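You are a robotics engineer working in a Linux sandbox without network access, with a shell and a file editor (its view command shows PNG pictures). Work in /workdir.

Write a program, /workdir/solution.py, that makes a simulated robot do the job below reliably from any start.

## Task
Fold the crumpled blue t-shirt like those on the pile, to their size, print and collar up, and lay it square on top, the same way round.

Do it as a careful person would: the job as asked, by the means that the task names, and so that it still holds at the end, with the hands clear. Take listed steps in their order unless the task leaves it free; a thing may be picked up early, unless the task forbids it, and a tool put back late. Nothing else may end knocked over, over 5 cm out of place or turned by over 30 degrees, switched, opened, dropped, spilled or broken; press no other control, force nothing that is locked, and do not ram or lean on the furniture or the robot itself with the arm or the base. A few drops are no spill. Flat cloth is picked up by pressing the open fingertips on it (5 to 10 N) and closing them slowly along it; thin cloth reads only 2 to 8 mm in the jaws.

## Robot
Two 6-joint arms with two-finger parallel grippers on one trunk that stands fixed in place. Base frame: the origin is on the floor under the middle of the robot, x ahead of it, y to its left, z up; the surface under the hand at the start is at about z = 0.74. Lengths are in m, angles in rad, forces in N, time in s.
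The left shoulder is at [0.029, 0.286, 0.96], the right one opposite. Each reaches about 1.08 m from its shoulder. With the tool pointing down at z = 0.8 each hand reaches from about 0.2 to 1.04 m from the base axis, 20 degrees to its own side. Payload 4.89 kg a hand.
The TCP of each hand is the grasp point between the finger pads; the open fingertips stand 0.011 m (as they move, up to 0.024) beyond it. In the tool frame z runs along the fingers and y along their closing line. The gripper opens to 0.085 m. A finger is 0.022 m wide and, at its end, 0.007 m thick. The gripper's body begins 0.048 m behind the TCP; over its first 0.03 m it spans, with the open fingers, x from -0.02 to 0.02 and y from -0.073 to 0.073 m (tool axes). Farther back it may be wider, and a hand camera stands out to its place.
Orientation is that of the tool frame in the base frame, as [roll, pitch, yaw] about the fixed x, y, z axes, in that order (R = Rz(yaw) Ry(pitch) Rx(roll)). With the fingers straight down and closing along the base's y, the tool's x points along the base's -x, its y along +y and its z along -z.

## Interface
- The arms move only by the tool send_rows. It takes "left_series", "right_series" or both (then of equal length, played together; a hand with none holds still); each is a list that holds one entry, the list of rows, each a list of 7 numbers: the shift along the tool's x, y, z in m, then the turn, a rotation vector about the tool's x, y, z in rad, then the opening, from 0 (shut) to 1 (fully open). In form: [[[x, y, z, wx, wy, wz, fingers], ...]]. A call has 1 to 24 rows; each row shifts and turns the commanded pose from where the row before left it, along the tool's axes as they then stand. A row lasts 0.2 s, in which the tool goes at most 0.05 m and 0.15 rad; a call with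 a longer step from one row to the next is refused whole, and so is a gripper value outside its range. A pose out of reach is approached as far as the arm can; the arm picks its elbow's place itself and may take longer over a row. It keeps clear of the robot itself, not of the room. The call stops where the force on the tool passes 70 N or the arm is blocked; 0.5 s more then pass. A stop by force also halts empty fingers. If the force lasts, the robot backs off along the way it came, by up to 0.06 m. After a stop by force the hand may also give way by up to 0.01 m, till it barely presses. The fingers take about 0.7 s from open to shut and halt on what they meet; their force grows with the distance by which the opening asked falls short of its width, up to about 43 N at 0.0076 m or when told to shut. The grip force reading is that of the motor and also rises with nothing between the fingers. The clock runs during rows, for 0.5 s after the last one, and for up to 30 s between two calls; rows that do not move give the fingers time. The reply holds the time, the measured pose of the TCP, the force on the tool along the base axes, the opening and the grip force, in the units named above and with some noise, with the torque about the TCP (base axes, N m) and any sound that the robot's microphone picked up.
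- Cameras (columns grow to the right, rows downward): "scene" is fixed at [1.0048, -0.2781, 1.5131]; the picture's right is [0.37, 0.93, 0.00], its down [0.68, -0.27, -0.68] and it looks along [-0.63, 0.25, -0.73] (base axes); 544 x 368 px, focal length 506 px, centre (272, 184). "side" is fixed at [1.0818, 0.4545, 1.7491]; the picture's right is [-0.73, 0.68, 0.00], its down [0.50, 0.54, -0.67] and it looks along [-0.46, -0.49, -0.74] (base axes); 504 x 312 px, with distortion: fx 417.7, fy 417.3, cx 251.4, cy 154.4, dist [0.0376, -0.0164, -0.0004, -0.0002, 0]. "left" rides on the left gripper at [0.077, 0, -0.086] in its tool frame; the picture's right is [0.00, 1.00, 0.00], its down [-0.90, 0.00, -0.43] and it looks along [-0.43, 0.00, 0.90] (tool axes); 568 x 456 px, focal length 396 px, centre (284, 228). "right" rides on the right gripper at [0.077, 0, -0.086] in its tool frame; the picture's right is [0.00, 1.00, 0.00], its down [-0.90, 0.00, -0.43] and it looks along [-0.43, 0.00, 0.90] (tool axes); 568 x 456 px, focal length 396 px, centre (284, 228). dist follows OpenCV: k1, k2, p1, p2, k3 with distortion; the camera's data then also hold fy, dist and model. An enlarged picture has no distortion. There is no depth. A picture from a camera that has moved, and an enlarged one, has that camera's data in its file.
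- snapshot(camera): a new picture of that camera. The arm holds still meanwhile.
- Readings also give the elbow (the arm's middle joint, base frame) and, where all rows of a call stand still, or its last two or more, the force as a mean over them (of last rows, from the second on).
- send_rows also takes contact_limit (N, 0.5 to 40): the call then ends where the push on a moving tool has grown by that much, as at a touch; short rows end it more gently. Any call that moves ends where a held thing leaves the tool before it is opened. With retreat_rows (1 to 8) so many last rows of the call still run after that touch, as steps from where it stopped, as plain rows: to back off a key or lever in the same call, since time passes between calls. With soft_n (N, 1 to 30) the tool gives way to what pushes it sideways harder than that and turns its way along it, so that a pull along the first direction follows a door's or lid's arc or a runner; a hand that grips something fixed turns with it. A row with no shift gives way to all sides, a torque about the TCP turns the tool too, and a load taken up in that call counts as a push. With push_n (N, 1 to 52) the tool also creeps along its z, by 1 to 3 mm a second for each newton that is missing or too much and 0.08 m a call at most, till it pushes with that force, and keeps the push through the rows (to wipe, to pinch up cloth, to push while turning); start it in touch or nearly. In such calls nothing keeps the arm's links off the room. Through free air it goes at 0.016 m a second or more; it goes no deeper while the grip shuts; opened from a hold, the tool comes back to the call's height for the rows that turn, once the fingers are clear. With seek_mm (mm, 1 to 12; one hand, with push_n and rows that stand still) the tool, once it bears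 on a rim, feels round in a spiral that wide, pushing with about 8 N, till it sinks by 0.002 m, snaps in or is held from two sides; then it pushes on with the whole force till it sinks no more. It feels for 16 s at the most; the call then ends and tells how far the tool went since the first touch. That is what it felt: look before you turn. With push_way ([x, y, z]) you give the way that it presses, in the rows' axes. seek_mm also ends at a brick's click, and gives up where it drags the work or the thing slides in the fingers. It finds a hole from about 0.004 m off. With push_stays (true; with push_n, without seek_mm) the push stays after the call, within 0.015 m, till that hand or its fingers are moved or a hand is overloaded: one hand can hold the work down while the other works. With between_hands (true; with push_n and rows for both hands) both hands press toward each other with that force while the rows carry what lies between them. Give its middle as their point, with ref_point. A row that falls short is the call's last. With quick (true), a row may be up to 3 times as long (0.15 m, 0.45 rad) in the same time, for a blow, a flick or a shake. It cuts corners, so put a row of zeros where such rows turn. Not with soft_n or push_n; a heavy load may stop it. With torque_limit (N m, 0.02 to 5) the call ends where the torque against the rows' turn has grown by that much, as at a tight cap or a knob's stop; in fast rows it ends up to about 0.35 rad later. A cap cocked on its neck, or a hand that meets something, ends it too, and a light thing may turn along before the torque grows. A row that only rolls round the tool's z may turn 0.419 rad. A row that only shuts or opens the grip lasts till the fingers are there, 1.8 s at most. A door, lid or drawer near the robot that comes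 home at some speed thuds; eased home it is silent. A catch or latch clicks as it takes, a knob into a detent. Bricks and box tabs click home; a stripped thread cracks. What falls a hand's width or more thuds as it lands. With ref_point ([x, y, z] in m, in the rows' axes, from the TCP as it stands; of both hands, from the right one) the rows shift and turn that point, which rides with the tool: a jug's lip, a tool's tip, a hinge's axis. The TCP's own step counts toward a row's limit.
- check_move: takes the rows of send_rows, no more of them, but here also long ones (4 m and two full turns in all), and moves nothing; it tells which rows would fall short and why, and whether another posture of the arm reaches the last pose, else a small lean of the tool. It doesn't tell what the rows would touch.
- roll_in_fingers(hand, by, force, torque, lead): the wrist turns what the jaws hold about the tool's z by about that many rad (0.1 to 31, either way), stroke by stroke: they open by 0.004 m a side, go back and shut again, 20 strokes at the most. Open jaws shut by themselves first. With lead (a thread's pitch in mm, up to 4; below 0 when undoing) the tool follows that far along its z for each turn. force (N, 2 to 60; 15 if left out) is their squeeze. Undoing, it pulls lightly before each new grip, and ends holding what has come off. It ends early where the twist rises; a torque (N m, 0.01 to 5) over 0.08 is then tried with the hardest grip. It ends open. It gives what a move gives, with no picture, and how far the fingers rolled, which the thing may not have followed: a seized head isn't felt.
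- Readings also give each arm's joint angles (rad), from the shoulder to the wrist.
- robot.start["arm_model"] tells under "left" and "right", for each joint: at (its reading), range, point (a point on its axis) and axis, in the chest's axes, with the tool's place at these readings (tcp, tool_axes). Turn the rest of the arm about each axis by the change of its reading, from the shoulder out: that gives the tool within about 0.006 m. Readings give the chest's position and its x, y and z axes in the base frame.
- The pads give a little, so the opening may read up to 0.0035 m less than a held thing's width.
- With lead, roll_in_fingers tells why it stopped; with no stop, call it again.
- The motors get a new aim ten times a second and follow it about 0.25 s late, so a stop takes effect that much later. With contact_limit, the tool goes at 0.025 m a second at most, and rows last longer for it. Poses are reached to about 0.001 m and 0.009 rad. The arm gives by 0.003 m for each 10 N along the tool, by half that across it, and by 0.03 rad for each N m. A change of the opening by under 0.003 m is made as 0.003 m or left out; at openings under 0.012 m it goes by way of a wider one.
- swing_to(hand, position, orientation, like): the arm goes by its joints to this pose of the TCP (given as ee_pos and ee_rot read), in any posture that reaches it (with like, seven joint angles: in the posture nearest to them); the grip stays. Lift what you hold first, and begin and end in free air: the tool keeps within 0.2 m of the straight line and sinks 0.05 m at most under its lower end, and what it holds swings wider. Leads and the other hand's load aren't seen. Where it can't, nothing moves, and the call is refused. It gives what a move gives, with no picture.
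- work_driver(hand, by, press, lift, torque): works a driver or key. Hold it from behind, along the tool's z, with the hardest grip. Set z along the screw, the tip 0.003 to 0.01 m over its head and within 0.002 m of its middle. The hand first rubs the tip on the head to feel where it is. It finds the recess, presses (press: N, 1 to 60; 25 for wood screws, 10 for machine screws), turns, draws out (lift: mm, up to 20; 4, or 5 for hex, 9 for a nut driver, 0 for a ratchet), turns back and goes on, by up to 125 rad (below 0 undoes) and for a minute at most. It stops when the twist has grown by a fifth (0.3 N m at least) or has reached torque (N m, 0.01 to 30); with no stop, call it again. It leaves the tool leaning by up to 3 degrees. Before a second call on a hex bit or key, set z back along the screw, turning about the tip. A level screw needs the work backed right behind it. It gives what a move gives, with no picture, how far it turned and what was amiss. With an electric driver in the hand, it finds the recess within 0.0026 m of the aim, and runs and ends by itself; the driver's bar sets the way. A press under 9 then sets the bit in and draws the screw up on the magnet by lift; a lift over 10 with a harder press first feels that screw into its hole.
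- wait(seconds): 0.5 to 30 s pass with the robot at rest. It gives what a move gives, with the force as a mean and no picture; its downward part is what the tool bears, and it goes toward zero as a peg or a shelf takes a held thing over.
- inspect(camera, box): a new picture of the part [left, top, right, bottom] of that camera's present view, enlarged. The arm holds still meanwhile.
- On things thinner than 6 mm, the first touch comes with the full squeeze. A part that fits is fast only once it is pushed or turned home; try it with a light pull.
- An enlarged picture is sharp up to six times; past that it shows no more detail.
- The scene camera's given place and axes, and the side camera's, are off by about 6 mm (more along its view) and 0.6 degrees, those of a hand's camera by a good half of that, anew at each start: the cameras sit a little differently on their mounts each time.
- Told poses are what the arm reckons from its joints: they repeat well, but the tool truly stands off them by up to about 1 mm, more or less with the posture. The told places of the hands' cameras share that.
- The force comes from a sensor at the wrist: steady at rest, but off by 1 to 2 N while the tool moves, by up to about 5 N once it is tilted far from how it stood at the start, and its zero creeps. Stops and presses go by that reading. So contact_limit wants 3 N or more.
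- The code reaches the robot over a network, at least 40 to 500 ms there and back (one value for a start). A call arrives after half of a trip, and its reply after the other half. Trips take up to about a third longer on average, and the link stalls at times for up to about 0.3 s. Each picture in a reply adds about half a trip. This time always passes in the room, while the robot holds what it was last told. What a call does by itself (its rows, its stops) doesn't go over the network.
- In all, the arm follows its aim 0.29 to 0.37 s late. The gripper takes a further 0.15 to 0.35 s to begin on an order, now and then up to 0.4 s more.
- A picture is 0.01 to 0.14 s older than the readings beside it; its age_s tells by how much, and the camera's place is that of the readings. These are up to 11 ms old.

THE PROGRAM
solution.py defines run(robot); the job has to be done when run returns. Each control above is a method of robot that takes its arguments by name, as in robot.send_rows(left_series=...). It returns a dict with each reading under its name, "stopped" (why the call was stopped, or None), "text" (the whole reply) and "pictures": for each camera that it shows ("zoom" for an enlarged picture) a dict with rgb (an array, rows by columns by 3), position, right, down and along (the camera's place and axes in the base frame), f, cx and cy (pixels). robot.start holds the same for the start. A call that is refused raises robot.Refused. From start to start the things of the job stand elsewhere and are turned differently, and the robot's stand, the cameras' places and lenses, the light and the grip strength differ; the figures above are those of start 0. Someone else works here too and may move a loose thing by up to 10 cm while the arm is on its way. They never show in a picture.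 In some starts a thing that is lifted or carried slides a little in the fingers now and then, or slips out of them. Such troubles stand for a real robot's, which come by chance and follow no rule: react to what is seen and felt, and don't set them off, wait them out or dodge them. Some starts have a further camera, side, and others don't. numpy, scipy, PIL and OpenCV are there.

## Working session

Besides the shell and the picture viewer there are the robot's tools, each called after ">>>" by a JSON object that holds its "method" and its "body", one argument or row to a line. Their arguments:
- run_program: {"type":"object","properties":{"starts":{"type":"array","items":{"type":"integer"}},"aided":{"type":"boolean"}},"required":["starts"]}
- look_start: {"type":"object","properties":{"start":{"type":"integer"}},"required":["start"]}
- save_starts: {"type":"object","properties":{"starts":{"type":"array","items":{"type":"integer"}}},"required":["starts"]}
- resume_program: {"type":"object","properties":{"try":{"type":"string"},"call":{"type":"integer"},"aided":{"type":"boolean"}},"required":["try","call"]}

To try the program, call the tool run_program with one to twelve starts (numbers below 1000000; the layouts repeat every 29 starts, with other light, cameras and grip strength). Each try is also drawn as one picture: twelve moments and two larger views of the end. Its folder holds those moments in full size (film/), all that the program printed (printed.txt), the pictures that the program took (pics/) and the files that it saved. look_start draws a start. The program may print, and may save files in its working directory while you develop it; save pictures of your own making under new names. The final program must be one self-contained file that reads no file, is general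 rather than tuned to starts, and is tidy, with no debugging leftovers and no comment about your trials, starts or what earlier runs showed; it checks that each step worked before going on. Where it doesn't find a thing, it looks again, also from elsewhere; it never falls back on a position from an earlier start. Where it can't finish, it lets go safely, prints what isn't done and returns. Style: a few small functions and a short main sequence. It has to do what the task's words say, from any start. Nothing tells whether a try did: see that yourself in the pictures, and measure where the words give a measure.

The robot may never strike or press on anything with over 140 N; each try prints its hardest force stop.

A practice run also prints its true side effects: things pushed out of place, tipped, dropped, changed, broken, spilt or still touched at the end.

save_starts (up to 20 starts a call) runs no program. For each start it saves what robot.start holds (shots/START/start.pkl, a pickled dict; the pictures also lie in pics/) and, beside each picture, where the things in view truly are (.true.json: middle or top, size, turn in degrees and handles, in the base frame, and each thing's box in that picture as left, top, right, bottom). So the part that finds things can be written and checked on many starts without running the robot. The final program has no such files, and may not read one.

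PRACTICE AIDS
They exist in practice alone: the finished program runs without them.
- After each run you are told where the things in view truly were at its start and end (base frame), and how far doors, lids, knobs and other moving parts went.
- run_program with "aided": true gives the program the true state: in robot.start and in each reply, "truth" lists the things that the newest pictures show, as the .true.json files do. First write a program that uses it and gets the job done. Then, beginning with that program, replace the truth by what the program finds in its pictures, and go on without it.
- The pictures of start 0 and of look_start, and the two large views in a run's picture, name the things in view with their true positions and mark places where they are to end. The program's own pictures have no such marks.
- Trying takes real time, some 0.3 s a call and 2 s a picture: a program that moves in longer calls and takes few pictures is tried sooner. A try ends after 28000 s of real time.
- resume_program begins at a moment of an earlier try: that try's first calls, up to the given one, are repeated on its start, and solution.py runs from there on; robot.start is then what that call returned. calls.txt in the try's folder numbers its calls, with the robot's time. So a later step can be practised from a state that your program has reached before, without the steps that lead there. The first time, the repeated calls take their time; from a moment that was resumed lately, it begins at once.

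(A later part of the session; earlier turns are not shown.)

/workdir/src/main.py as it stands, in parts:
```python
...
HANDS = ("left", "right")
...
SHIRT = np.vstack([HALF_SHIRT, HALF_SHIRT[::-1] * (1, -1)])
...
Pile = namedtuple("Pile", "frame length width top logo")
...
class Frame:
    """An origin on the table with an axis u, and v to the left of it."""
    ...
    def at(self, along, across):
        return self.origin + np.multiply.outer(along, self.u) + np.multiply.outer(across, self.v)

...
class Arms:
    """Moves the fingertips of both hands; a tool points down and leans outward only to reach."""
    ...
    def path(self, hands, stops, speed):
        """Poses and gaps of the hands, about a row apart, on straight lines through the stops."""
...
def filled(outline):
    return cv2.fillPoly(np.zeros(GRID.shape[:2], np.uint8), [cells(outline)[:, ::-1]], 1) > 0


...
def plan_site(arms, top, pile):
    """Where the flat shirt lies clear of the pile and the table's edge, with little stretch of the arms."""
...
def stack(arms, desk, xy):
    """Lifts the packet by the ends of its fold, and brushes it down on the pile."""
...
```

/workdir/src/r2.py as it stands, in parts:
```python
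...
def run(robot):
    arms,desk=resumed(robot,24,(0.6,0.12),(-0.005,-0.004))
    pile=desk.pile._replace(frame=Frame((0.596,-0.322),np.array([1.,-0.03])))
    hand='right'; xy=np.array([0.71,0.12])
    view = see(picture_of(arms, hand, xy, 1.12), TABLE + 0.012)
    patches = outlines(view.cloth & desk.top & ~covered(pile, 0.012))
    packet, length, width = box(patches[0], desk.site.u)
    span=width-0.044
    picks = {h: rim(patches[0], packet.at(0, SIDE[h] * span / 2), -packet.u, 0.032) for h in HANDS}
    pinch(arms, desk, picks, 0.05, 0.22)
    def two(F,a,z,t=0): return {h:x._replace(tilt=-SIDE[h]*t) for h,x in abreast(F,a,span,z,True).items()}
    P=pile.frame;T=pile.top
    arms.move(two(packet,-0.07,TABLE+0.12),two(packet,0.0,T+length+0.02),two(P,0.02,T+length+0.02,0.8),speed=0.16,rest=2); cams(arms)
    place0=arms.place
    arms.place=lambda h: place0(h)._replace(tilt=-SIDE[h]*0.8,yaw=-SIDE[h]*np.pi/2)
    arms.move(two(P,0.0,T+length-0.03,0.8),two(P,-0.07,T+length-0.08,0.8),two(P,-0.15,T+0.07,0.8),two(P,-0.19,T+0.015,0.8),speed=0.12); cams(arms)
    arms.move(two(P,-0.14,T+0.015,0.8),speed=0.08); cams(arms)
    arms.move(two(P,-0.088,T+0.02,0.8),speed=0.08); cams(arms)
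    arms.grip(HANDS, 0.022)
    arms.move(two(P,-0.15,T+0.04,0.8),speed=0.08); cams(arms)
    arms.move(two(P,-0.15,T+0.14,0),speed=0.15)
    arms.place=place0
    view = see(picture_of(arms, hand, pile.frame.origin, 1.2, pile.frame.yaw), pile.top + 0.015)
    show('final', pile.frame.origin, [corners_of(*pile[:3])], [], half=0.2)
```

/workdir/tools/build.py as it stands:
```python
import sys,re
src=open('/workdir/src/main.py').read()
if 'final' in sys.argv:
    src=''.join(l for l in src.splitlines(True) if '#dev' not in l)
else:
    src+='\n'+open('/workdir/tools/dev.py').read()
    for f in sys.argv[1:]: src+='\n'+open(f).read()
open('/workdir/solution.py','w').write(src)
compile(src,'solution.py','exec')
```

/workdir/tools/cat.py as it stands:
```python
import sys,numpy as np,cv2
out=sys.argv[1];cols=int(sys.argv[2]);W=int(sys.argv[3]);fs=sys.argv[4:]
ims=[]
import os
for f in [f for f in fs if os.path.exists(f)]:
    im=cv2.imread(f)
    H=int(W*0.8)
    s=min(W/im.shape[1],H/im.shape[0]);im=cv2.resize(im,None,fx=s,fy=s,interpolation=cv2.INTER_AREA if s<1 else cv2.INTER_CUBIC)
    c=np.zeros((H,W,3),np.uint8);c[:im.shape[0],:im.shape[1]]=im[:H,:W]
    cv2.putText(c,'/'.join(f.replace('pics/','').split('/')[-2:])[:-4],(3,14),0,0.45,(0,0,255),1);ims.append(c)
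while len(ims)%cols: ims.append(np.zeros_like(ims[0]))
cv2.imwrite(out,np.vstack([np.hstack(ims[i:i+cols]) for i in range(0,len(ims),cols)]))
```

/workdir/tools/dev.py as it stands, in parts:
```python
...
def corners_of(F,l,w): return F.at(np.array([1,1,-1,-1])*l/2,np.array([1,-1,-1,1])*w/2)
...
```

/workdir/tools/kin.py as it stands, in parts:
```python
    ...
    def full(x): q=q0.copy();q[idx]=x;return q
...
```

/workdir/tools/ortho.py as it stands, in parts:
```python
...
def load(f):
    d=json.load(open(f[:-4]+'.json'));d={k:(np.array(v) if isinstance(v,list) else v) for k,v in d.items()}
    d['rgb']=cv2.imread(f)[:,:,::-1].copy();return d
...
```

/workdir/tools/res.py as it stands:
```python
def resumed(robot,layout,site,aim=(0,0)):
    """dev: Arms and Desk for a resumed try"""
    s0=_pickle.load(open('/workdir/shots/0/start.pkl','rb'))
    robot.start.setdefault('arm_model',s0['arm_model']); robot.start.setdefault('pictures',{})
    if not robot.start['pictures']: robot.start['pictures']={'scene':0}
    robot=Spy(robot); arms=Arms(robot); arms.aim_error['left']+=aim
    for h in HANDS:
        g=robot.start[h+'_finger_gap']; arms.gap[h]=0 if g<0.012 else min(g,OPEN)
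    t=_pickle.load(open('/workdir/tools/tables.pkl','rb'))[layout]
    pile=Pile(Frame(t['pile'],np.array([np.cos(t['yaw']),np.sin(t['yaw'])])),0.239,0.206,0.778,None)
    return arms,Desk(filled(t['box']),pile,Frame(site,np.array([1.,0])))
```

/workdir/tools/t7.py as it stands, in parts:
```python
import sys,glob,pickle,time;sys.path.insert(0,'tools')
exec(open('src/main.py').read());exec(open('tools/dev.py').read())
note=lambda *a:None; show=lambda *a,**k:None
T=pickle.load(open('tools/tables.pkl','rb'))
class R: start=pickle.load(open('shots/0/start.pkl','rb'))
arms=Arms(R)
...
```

>>> {"method": "resume_program", "body": {
  "try": "022_start24",
  "call": 115
}}

```text
start 24: the program crashed; ended at 268 s after 10 calls; force stops 0; side effects: visitor tee is still touched; picture: runs/029_start24/film.png
truly, at the start (base frame, m): blue t-shirt middle [0.534, -0.08, 0.766], its own corners (two of the hem, then the upper outer ends) [[0.483, -0.111, 0.746], [0.502, -0.061, 0.742], [0.548, -0.112, 0.741], [0.511, 0.064, 0.747]], the middle of its top edge [0.568, -0.036, 0.742], 20% lying open; folded blue t-shirt middle [0.6, -0.321, 0.771], turned -92.0 degrees; folded blue t-shirt middle [0.598, -0.331, 0.75], turned -94.0 degrees
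truly, at the end (base frame, m): blue t-shirt middle [0.538, -0.32, 0.837], its own corners (two of the hem, then the upper outer ends) [[0.613, -0.284, 0.788], [0.63, -0.375, 0.792], [0.506, -0.388, 0.911], [0.563, -0.257, 0.798]], the middle of its top edge [0.63, -0.344, 0.786], 20% lying open; folded blue t-shirt middle [0.6, -0.321, 0.771], turned -92.0 degrees; folded blue t-shirt middle [0.598, -0.331, 0.75], turned -94.0 degrees
Traceback (most recent call last):
  File "solution.py", line 800, in run
    arms.move(two(P,0.0,T+length-0.03,0.8),two(P,-0.07,T+length-0.08,0.8),two(P,-0.15,T+0.07,0.8),two(P,-0.19,T+0.015,0.8),speed=0.12); cams(arms)
    ~~~~~~~~~^^^^^^^^^^^^^^^^^^^^^^^^^^^^^^^^^^^^^^^^^^^^^^^^^^^^^^^^^^^^^^^^^^^^^^^^^^^^^^^^^^^^^^^^^^^^^^^^^^^^^^^^^^^^^^^^^^^^^^^^^
  File "solution.py", line 131, in move
    require(norm(self.pose(h)[0] - part[-1][h][1]) < 0.025, f"the {h} hand fell short")
    ~~~~~~~^^^^^^^^^^^^^^^^^^^^^^^^^^^^^^^^^^^^^^^^^^^^^^^^^^^^^^^^^^^^^^^^^^^^^^^^^^^^
  File "solution.py", line 40, in require
    raise Setback(trouble)
<run_path>.Setback: the left hand fell short
```

```bash
cd /workdir; python tools/cat.py view/a.png 4 480 runs/029_start24/pics/*scene.png runs/029_start24/pics/*side.png runs/029_start24/d01*.png; cat runs/029_start24/log.txt | cut -c1-250
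```

```text
>> layout 13 {'snap': 1, 'tilt': 0.22, 'dz': 1}
#1 t=247.3 real=3/3 send_rows [12]   L [0.4495, 0.5001, 1.074] F[0.4, -0.3, 0.3] gap 0.0285 0.0 | R [0.6092, 0.1202, 1.1416] F[0.0, 0.1, -0.1] gap 0.0851 0.1
#2 t=None real=1/4 snapshot  {'camera': 'right'}  
      note taken
#3 t=253.2 real=10/14 send_rows [17]   L [0.6156, 0.2148, 0.7776] F[0.8, -0.2, 0.9] gap 0.0503 0.1 | R [0.6081, 0.0427, 0.7774] F[0.2, 0.1, -0.1] gap 0.0492 0.4
#4 t=255.6 real=18/32 send_rows [7] {'push_n': 7}  L [0.6432, 0.213, 0.7734] F[-0.6, -0.4, 5.9] gap 0.0063 35.0 | R [0.6357, 0.0417, 0.7704] F[-1.8, 0.8, 6.9] gap 0.0063 34.9
#5 t=None real=4/36 snapshot  {'camera': 'left'}  
      note taken
#6 t=None real=7/43 snapshot  {'camera': 'right'}  
      note taken
>> gaps [6.3, 6.3]
#7 t=262.8 real=49/91 send_rows [24]   L [0.6273, -0.1492, 1.0575] F[1.7, 1.3, 1.2] gap 0.0059 35.4 | R [0.6207, -0.3186, 1.0601] F[0.2, -0.2, -1.1] gap 0.0059 34.9
#8 t=264.9 real=14/106 send_rows [5]   L [0.6001, -0.2363, 1.0548] F[1.8, 1.6, 1.7] gap 0.0059 34.6 | R [0.5967, -0.4075, 1.0574] F[-0.3, 0.2, -1.1] gap 0.0059 34.5
#9 t=None real=2/108 snapshot  {'camera': 'scene'}  
      note taken
#10 t=268.2 real=20/128 send_rows [15]   L [0.4729, -0.2329, 0.9113] F[2.0, 1.1, 1.1] gap 0.0059 34.8 | R [0.4823, -0.4044, 0.9298] F[-0.4, 0.2, -0.5] gap 0.0059 35.1
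      note right hand out of reach, approached as far as the arm can: row 9 (row 9: the arm would meet the robot's body; short by 0.021 m and 0.0 rad)
```

View /workdir/view/a.png

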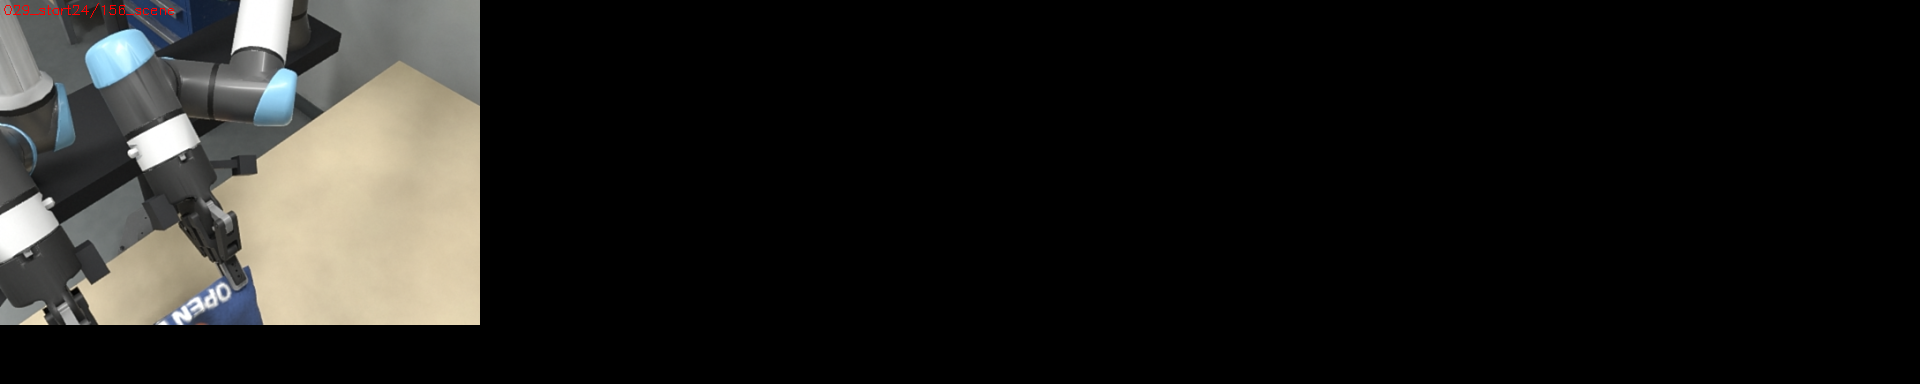

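```bash
cd /workdir; sed -i 's/,0\.8)/,0.2)/g; s/SIDE\[h\]\*0.8/SIDE[h]*0.2/' src/r2.py; python tools/build.py tools/res.py src/r2.py; tail -16 src/r2.py
```

```text
    picks = {h: rim(patches[0], packet.at(0, SIDE[h] * span / 2), -packet.u, 0.032) for h in HANDS}
    pinch(arms, desk, picks, 0.05, 0.22)
    def two(F,a,z,t=0): return {h:x._replace(tilt=-SIDE[h]*t) for h,x in abreast(F,a,span,z,True).items()}
    P=pile.frame;T=pile.top
    arms.move(two(packet,-0.07,TABLE+0.12),two(packet,0.0,T+length+0.02),two(P,0.02,T+length+0.02,0.2),speed=0.16,rest=2); cams(arms)
    place0=arms.place
    arms.place=lambda h: place0(h)._replace(tilt=-SIDE[h]*0.2,yaw=-SIDE[h]*np.pi/2)
    arms.move(two(P,0.0,T+length-0.03,0.2),two(P,-0.07,T+length-0.08,0.2),two(P,-0.15,T+0.07,0.2),two(P,-0.19,T+0.015,0.2),speed=0.12); cams(arms)
    arms.move(two(P,-0.14,T+0.015,0.2),speed=0.08); cams(arms)
    arms.move(two(P,-0.088,T+0.02,0.2),speed=0.08); cams(arms)
    arms.grip(HANDS, 0.022)
    arms.move(two(P,-0.15,T+0.04,0.2),speed=0.08); cams(arms)
    arms.move(two(P,-0.15,T+0.14,0),speed=0.15)
    arms.place=place0
    view = see(picture_of(arms, hand, pile.frame.origin, 1.2, pile.frame.yaw), pile.top + 0.015)
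    show('final', pile.frame.origin, [corners_of(*pile[:3])], [], half=0.2)
```

>>> {"method": "resume_program", "body": {
  "try": "022_start24",
  "call": 115
}}

```text
start 24: the program ran to its end; ended at 287 s after 21 calls; force stops 0; side effects: none; picture: runs/030_start24/film.png
truly, at the start (base frame, m): blue t-shirt middle [0.534, -0.08, 0.766], its own corners (two of the hem, then the upper outer ends) [[0.483, -0.111, 0.746], [0.502, -0.061, 0.742], [0.548, -0.112, 0.741], [0.511, 0.064, 0.747]], the middle of its top edge [0.568, -0.036, 0.742], 20% lying open; folded blue t-shirt middle [0.6, -0.321, 0.771], turned -92.0 degrees; folded blue t-shirt middle [0.598, -0.331, 0.75], turned -94.0 degrees
truly, at the end (base frame, m): blue t-shirt middle [0.536, -0.318, 0.779], its own corners (two of the hem, then the upper outer ends) [[0.629, -0.277, 0.797], [0.651, -0.369, 0.793], [0.478, -0.396, 0.753], [0.583, -0.253, 0.794]], the middle of its top edge [0.655, -0.332, 0.785], 26% lying open
```

```bash
cd /workdir; python tools/cat.py view/a.png 3 600 runs/030_start24/pics/*scene.png runs/030_start24/d01*.png
```

```text
(no output)
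```

View /workdir/view/a.png

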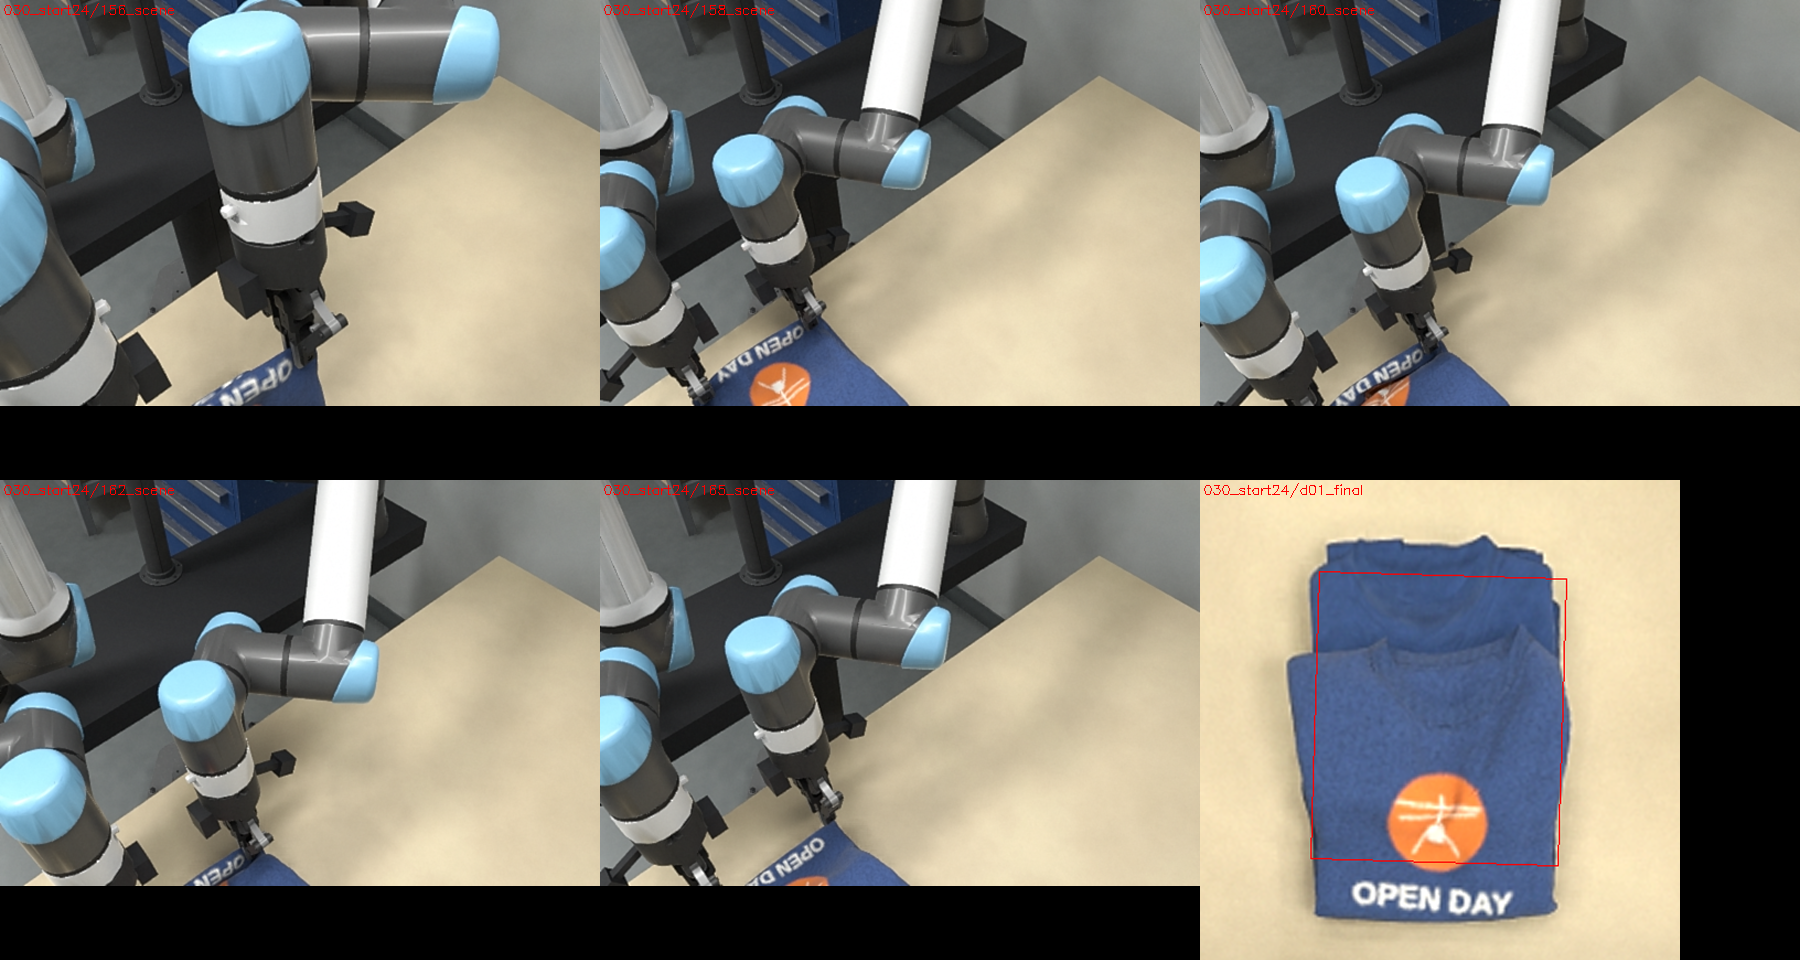

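```bash
cd /workdir; cat > tools/t8.py <<'EOF'
import sys,glob,pickle,time;sys.path.insert(0,'tools')
exec(open('src/main.py').read());exec(open('tools/dev.py').read())
note=lambda *a:None; show=lambda *a,**k:None
T=pickle.load(open('tools/tables.pkl','rb'))
class R: start=pickle.load(open('shots/0/start.pkl','rb'))
arms=Arms(R)
ims=[]
for s in [1,4,5,6,8,9,11,13,19,22,23,26,27,14]:
    t=T[s];F=Frame(t['pile'],np.array([np.cos(t['yaw']),np.sin(t['yaw'])]));pile=Pile(F,0.244,0.215,0.78,None)
    S=plan_site(arms,filled(t['box']),pile)
    im=np.full((440,560,3),255,np.uint8)
    px=lambda p:np.round(np.stack([280-np.asarray(p)[...,1]*280,420-np.asarray(p)[...,0]*280],-1)).astype(np.int32)
    cv2.polylines(im,[px(t['box'])],True,(0,0,0))
    cv2.polylines(im,[px(corners_of(F,0.244,0.215))],True,(255,0,0))
    cv2.line(im,tuple(map(int,px(F.origin))),tuple(map(int,px(F.at(0.12,0)))),(255,0,0))
    cv2.polylines(im,[px(S.at(*SHIRT.T))],True,(0,160,0))
    for h in HANDS:
        for r in (1.0,1.09): cv2.circle(im,tuple(map(int,px(arms.shoulder[h][:2]))),int(r*280),(0,0,255) if h=='left' else (200,200,200))
    cv2.putText(im,str(s),(10,20),0,0.7,(0,0,0));ims.append(im)
    print(s,{k:np.round(v,2).tolist() for k,v in t.items()})
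ims+=[ims[0]*0]*(-len(ims)%4)
cv2.imwrite('view/a.png',cv2.resize(np.vstack([np.hstack(ims[i:i+4]) for i in range(0,len(ims),4)]),None,fx=0.85,fy=0.85,interpolation=cv2.INTER_AREA))
EOF
python tools/t8.py
```

```text
1 {'box': [[0.49000000953674316, 0.75], [0.5099999904632568, -0.6700000166893005], [1.2100000381469727, -0.6600000262260437], [1.2000000476837158, 0.7599999904632568]], 'pile': [0.81, -0.24], 'yaw': -0.24, 'heap': [0.74, 0.06]}
4 {'box': [[0.4099999964237213, -0.75], [1.1200000047683716, -0.75], [1.1200000047683716, 0.6600000262260437], [0.4099999964237213, 0.6600000262260437]], 'pile': [0.68, -0.42], 'yaw': -0.28, 'heap': [0.64, -0.04]}
5 {'box': [[0.44999998807907104, 0.699999988079071], [0.46000000834465027, -0.699999988079071], [1.1699999570846558, -0.699999988079071], [1.159999966621399, 0.699999988079071]], 'pile': [0.73, -0.3], 'yaw': -0.52, 'heap': [0.64, 0.08]}
6 {'box': [[0.5, 0.6600000262260437], [0.5, -0.75], [1.2100000381469727, -0.75], [1.2100000381469727, 0.6600000262260437]], 'pile': [0.84, -0.38], 'yaw': -0.42, 'heap': [0.72, -0.03]}
8 {'box': [[0.5, 0.75], [0.5, -0.6499999761581421], [1.2000000476837158, -0.6499999761581421], [1.2000000476837158, 0.75]], 'pile': [0.73, -0.34], 'yaw': -0.42, 'heap': [0.71, 0.14]}
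9 {'box': [[0.44999998807907104, -0.8999999761581421], [1.149999976158142, -0.9100000262260437], [1.159999966621399, 0.5], [0.46000000834465027, 0.5]], 'pile': [0.72, -0.48], 'yaw': 0.49, 'heap': [0.65, -0.2]}
11 {'box': [[0.4099999964237213, 0.6499999761581421], [0.41999998688697815, -0.75], [1.1200000047683716, -0.75], [1.1100000143051147, 0.6600000262260437]], 'pile': [0.66, -0.34], 'yaw': -0.19, 'heap': [0.62, -0.06]}
13 {'box': [[0.30000001192092896, 0.6499999761581421], [0.3100000023841858, -0.7599999904632568], [1.0099999904632568, -0.75], [1.0, 0.6499999761581421]], 'pile': [0.55, -0.42], 'yaw': -0.3, 'heap': [0.55, 0.04]}
19 {'box': [[0.3100000023841858, 0.46000000834465027], [0.3100000023841858, -0.949999988079071], [1.0199999809265137, -0.949999988079071], [1.0199999809265137, 0.46000000834465027]], 'pile': [0.59, -0.63], 'yaw': -0.19, 'heap': [0.57, -0.25]}
22 {'box': [[0.12999999523162842, -0.12999999523162842], [0.7200000286102295, -0.7200000286102295], [1.7400000095367432, 0.30000001192092896], [1.149999976158142, 0.8899999856948853]], 'pile': [0.62, -0.1], 'yaw': -0.58, 'heap': [0.84, 0.17]}
23 {'box': [[0.46000000834465027, -0.800000011920929], [1.159999966621399, -0.800000011920929], [1.159999966621399, 0.6299999952316284], [0.46000000834465027, 0.6299999952316284]], 'pile': [0.74, -0.42], 'yaw': 0.19, 'heap': [0.63, -0.02]}
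26 {'box': [[0.5, -0.75], [1.190000057220459, -0.75], [1.190000057220459, 0.6600000262260437], [0.5, 0.6600000262260437]], 'pile': [0.73, -0.42], 'yaw': -0.3, 'heap': [0.78, -0.07]}
27 {'box': [[0.3499999940395355, -1.0], [1.059999942779541, -1.0], [1.059999942779541, 0.4000000059604645], [0.3499999940395355, 0.4000000059604645]], 'pile': [0.68, -0.6], 'yaw': 0.35, 'heap': [0.56, -0.33]}
14 {'box': [[0.4000000059604645, 0.9599999785423279], [0.4000000059604645, -0.46000000834465027], [1.1200000047683716, -0.46000000834465027], [1.1200000047683716, 0.9599999785423279]], 'pile': [0.67, -0.11], 'yaw': 0.33, 'heap': [0.65, 0.32]}
```

View /workdir/view/a.png

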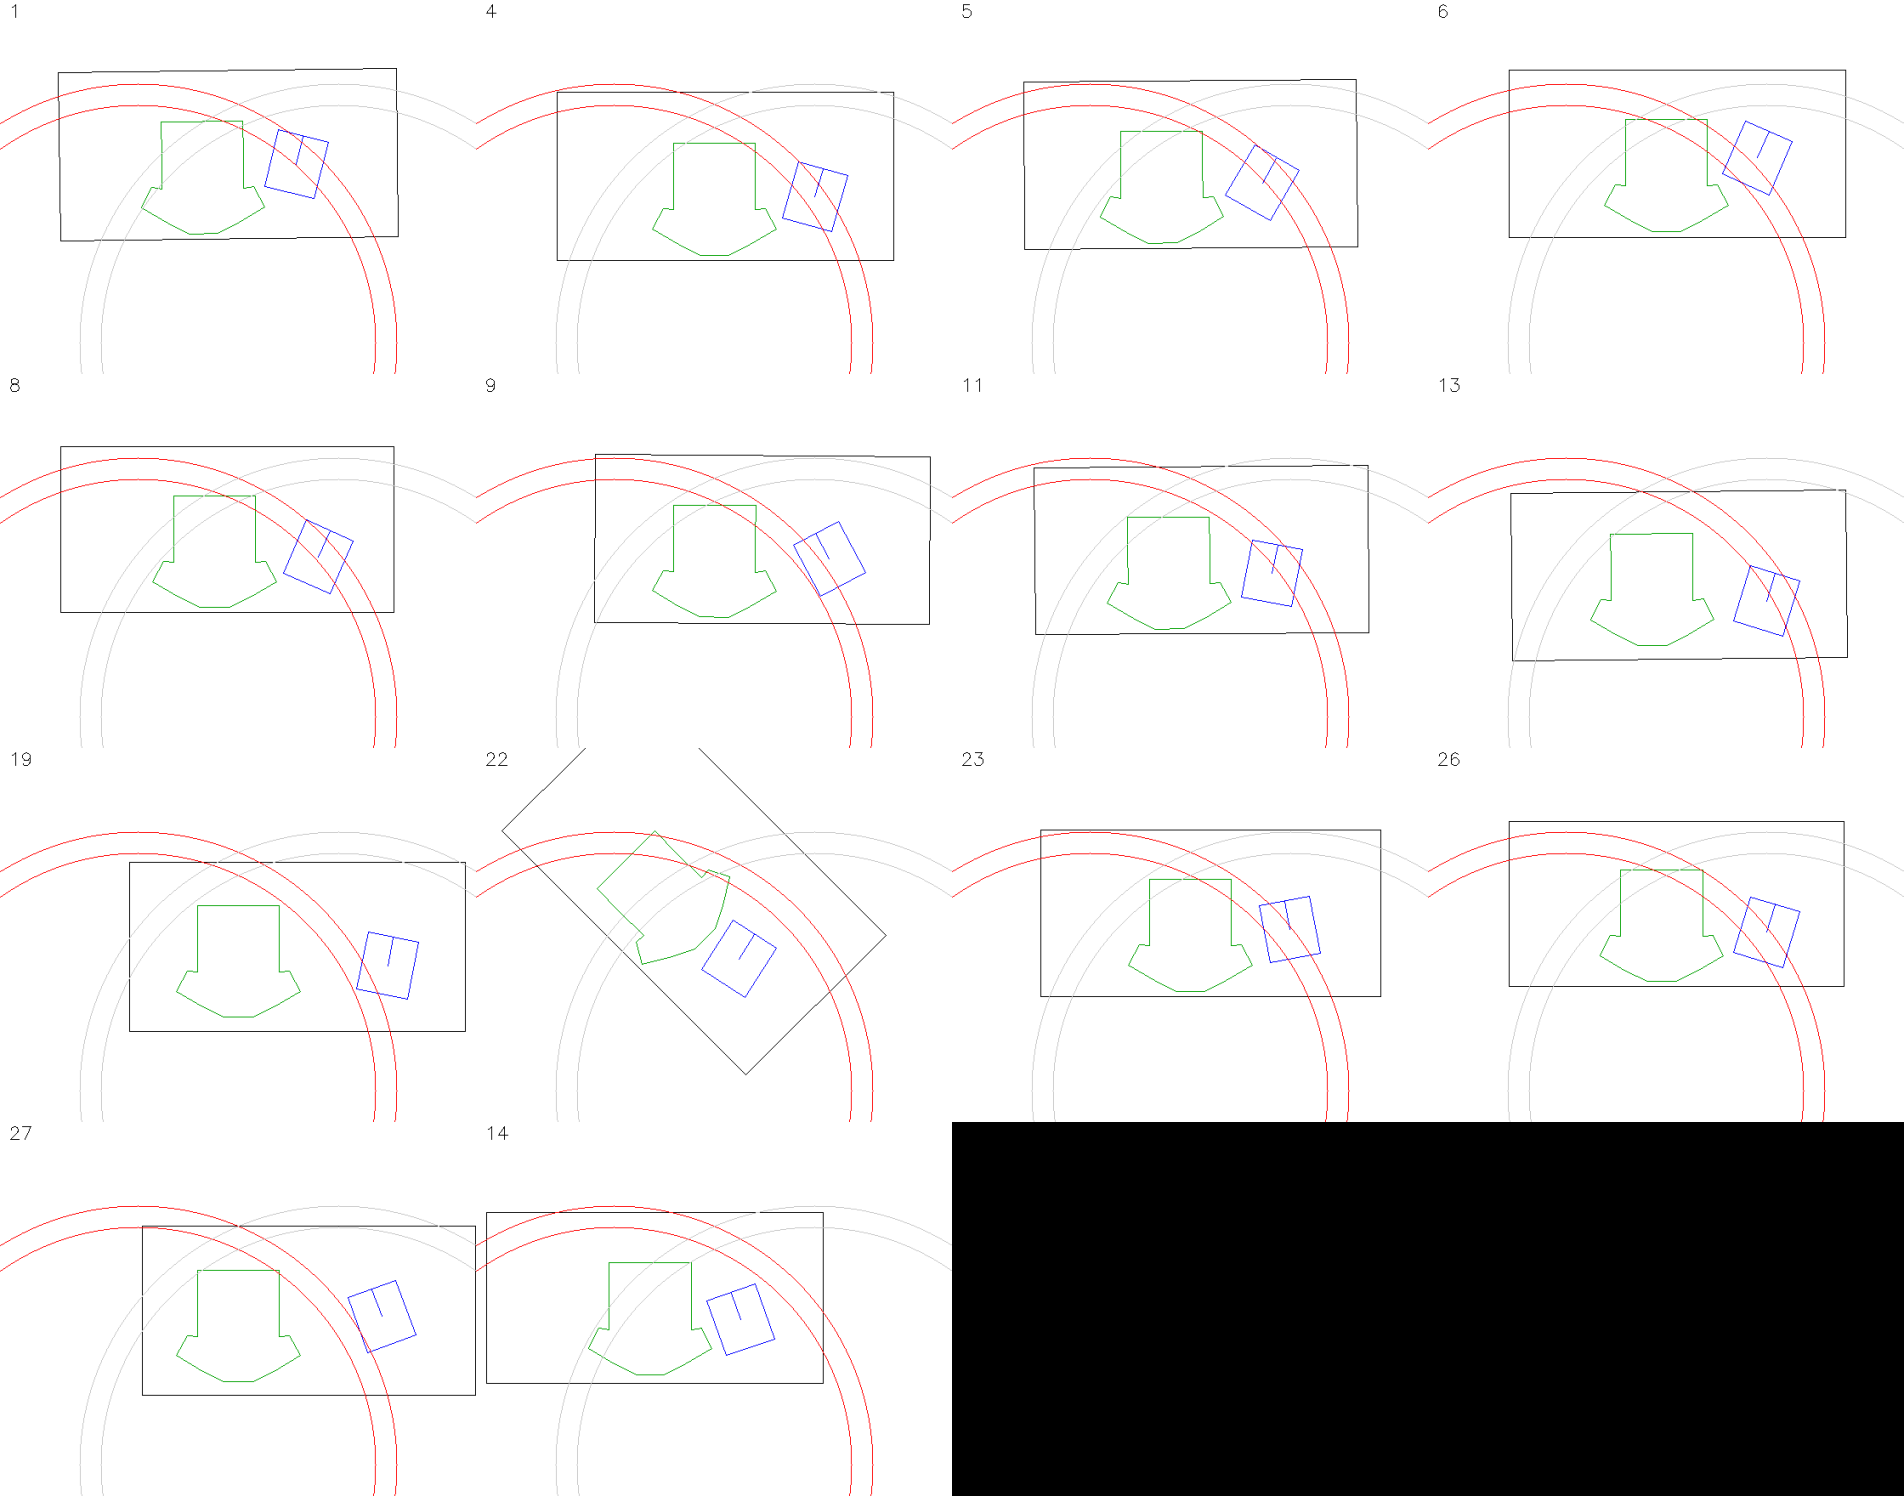

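```bash
cd /workdir; cp src/main.py src/main_030.py; cat tools/t6.py; cat tools/ortho.py | head -40; ls runs/022_start24/pics | tr '\n' ' '; grep -n "snapshot\|>>" runs/022_start24/log.txt | cut -c1-120 | sed -n 20,80p
```

```text
import sys,glob,pickle,re;sys.path.insert(0,'tools')
from ortho import load
exec(open('src/main.py').read());exec(open('tools/dev.py').read())
note=lambda *a:None; show=lambda *a,**k:None
D=np.degrees
def ends(o,F):
    a,c=F.local(o)
    tips=[o[np.argmin(a+1*(s*c<0.02))] for s in(1,-1)]
    d=tips[0]-tips[1];m=(a>a.max()-0.03)&(abs(c)<0.07);p=np.polyfit(c[m],a[m],1)
    return D(np.arctan2(-d[0],d[1])),D(F.yaw-p[0]),F.local(np.mean(tips,0))[1],norm(d)
for d in sorted(glob.glob('runs/020*'))+['runs/022_start21','runs/022_start24']:
    flat=strip=None
    for f in sorted(glob.glob(d+'/pics/*left.png'))[3:]:
        P=load(f)
        if P['position'][2]<1.3: continue
        v=see(P);os=[o for o in outlines(v.cloth&(GRID[...,1]>-0.19))[:1]]
        if not os: continue
        o=os[0];F,l,w=box(o,np.array([1,0]))
        if flat is None and 0.47<np.ptp(o[:,0])<0.52 and area(o)>0.15: flat=o
        if strip is None and l>0.46 and w<0.228: strip=o
    S=Frame((0.6,0.1),np.array([1.,0]));F=flat_frame(flat,S);B,l,w=body_frame(strip,box(strip,S.u)[0],-0.18,0.08)
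    print(d[5:],'flat %.1f'%D(F.yaw),np.round(ends(flat,F)[:2],1),'| sides %.1f box %.1f'%(D(B.yaw),D(box(strip,S.u)[0].yaw)),'tips,hem',np.round(ends(strip,B)[:2],1),'neck off',np.round(ends(strip,B)[2:],3),'w %.3f l %.3f'%(w,l))
import numpy as np,cv2,json
def load(f):
    d=json.load(open(f[:-4]+'.json'));d={k:(np.array(v) if isinstance(v,list) else v) for k,v in d.items()}
    d['rgb']=cv2.imread(f)[:,:,::-1].copy();return d
def project(p,P):
    d=np.asarray(P)-p['position'];z=d@p['along']
    return np.stack([p['cx']+p['f']*(d@p['right'])/z,p['cy']+p['f']*(d@p['down'])/z],-1)
def ortho(p,res=0.004,z=0.74,x0=0.1,x1=1.5,y0=-1.1,y1=1.1):
    xs=np.arange(x1,x0,-res);ys=np.arange(y1,y0,-res)
    X,Y=np.meshgrid(xs,ys,indexing='ij')
    uv=project(p,np.stack([X,Y,np.full_like(X,z)],-1)).astype(np.float32)
    return cv2.remap(p['rgb'],uv[...,0],uv[...,1],cv2.INTER_LINEAR)
000_left.json 000_left.png 000_right.json 000_right.png 000_scene.json 000_scene.png 000_side.json 000_side.png 002_left.json 002_left.png 003_right.json 003_right.png 006_right.json 006_right.png 008_right.json 008_right.png 011_right.json 011_right.png 015_left.json 015_left.png 022_right.json 022_right.png 026_right.json 026_right.png 042_left.json 042_left.png 046_left.json 046_left.png 047_right.json 047_right.png 063_left.json 063_left.png 067_left.json 067_left.png 068_right.json 068_right.png 085_left.json 085_left.png 087_left.json 087_left.png 089_left.json 089_left.png 092_left.json 092_left.png 094_left.json 094_left.png 098_right.json 098_right.png 104_left.json 104_left.png 107_right.json 107_right.png 113_left.json 113_left.png 117_left.json 117_left.png 123_left.json 123_left.png 127_left.json 127_left.png 132_left.json 132_left.png 136_left.json 136_left.png 137_right.json 137_right.png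 143_right.json 143_right.png 145_right.json 145_right.png 148_right.json 148_right.png 151_left.json 151_left.png 152_right.json 152_right.png 156_scene.json 156_scene.png 157_side.json 157_side.png 161_right.json 161_right.png 162_scene.json 162_scene.png 163_side.json 163_side.png 85:>> cuffs 0.478
90:#35 t=None real=5/458 snapshot  {'camera': 'left'}  
93:#36 t=None real=6/463 snapshot  {'camera': 'right'}  
100:>> stretch 0.428 0.833
103:>> stretch 0.452 1.312
106:>> stretch 0.476 1.082
109:>> stretch 0.5 1.558
112:>> stretch 0.524 2.383
115:>> stretch 0.548 4.553
124:#48 t=None real=1/606 snapshot  {'camera': 'left'}  
127:>> hem? 0.323 0.0 1.0 2.815 0.346
132:#51 t=None real=4/637 snapshot  {'camera': 'left'}  
135:#52 t=None real=5/642 snapshot  {'camera': 'right'}  
142:>> stretch 0.257 0.549
145:>> stretch 0.269 1.041
148:>> stretch 0.281 0.5
151:>> stretch 0.293 1.312
154:>> stretch 0.305 1.367
157:>> stretch 0.317 2.782
160:>> stretch 0.329 5.433
169:#65 t=None real=1/801 snapshot  {'camera': 'left'}  
172:>> flat 0.34 0.482 -0.306 -0.471
173:>> misfit 0.0 0.0 False
176:#67 t=None real=1/804 snapshot  {'camera': 'left'}  
181:#69 t=None real=1/808 snapshot  {'camera': 'left'}  
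184:>> aim -0.005 -0.004
187:#71 t=None real=1/810 snapshot  {'camera': 'left'}  
190:>> flat 0.339 0.482 -0.2 -0.3
191:>> flat at [0.829, 0.3] [0.827, -0.044]
194:#73 t=None real=1/812 snapshot  {'camera': 'left'}  
201:#76 t=None real=4/842 snapshot  {'camera': 'right'}  
212:#81 t=None real=1/896 snapshot  {'camera': 'left'}  
215:>> hem out 0.062
220:#84 t=None real=3/916 snapshot  {'camera': 'right'}  
231:#89 t=None real=1/960 snapshot  {'camera': 'left'}  
238:#92 t=None real=4/988 snapshot  {'camera': 'left'}  
249:#97 t=None real=1/1047 snapshot  {'camera': 'left'}  
252:>> hem out 0.059
257:#100 t=None real=4/1069 snapshot  {'camera': 'left'}  
268:#105 t=None real=1/1120 snapshot  {'camera': 'left'}  
271:>> strip 0.503 0.207 0.888
276:#108 t=None real=4/1154 snapshot  {'camera': 'left'}  
279:#109 t=None real=6/1160 snapshot  {'camera': 'right'}  
290:#114 t=None real=1/1232 snapshot  {'camera': 'right'}  
295:#116 t=None real=1/1234 snapshot  {'camera': 'right'}  
298:>> pile [0.588, -0.322] -2.324 0.238 0.205 0.787 [-0.035, 0.007]
301:#118 t=None real=1/1238 snapshot  {'camera': 'right'}  
304:>> packet 0.245 0.214 0.899
305:>> open end [0.081, 0.08] -3.9
310:#121 t=None real=3/1277 snapshot  {'camera': 'left'}  
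313:#122 t=None real=5/1282 snapshot  {'camera': 'right'}  
320:#125 t=None real=2/1335 snapshot  {'camera': 'scene'}  
323:#126 t=None real=3/1338 snapshot  {'camera': 'side'}  
332:#130 t=None real=1/1387 snapshot  {'camera': 'right'}  
335:#131 t=None real=1/1388 snapshot  {'camera': 'scene'}  
338:#132 t=None real=1/1389 snapshot  {'camera': 'side'}  
```

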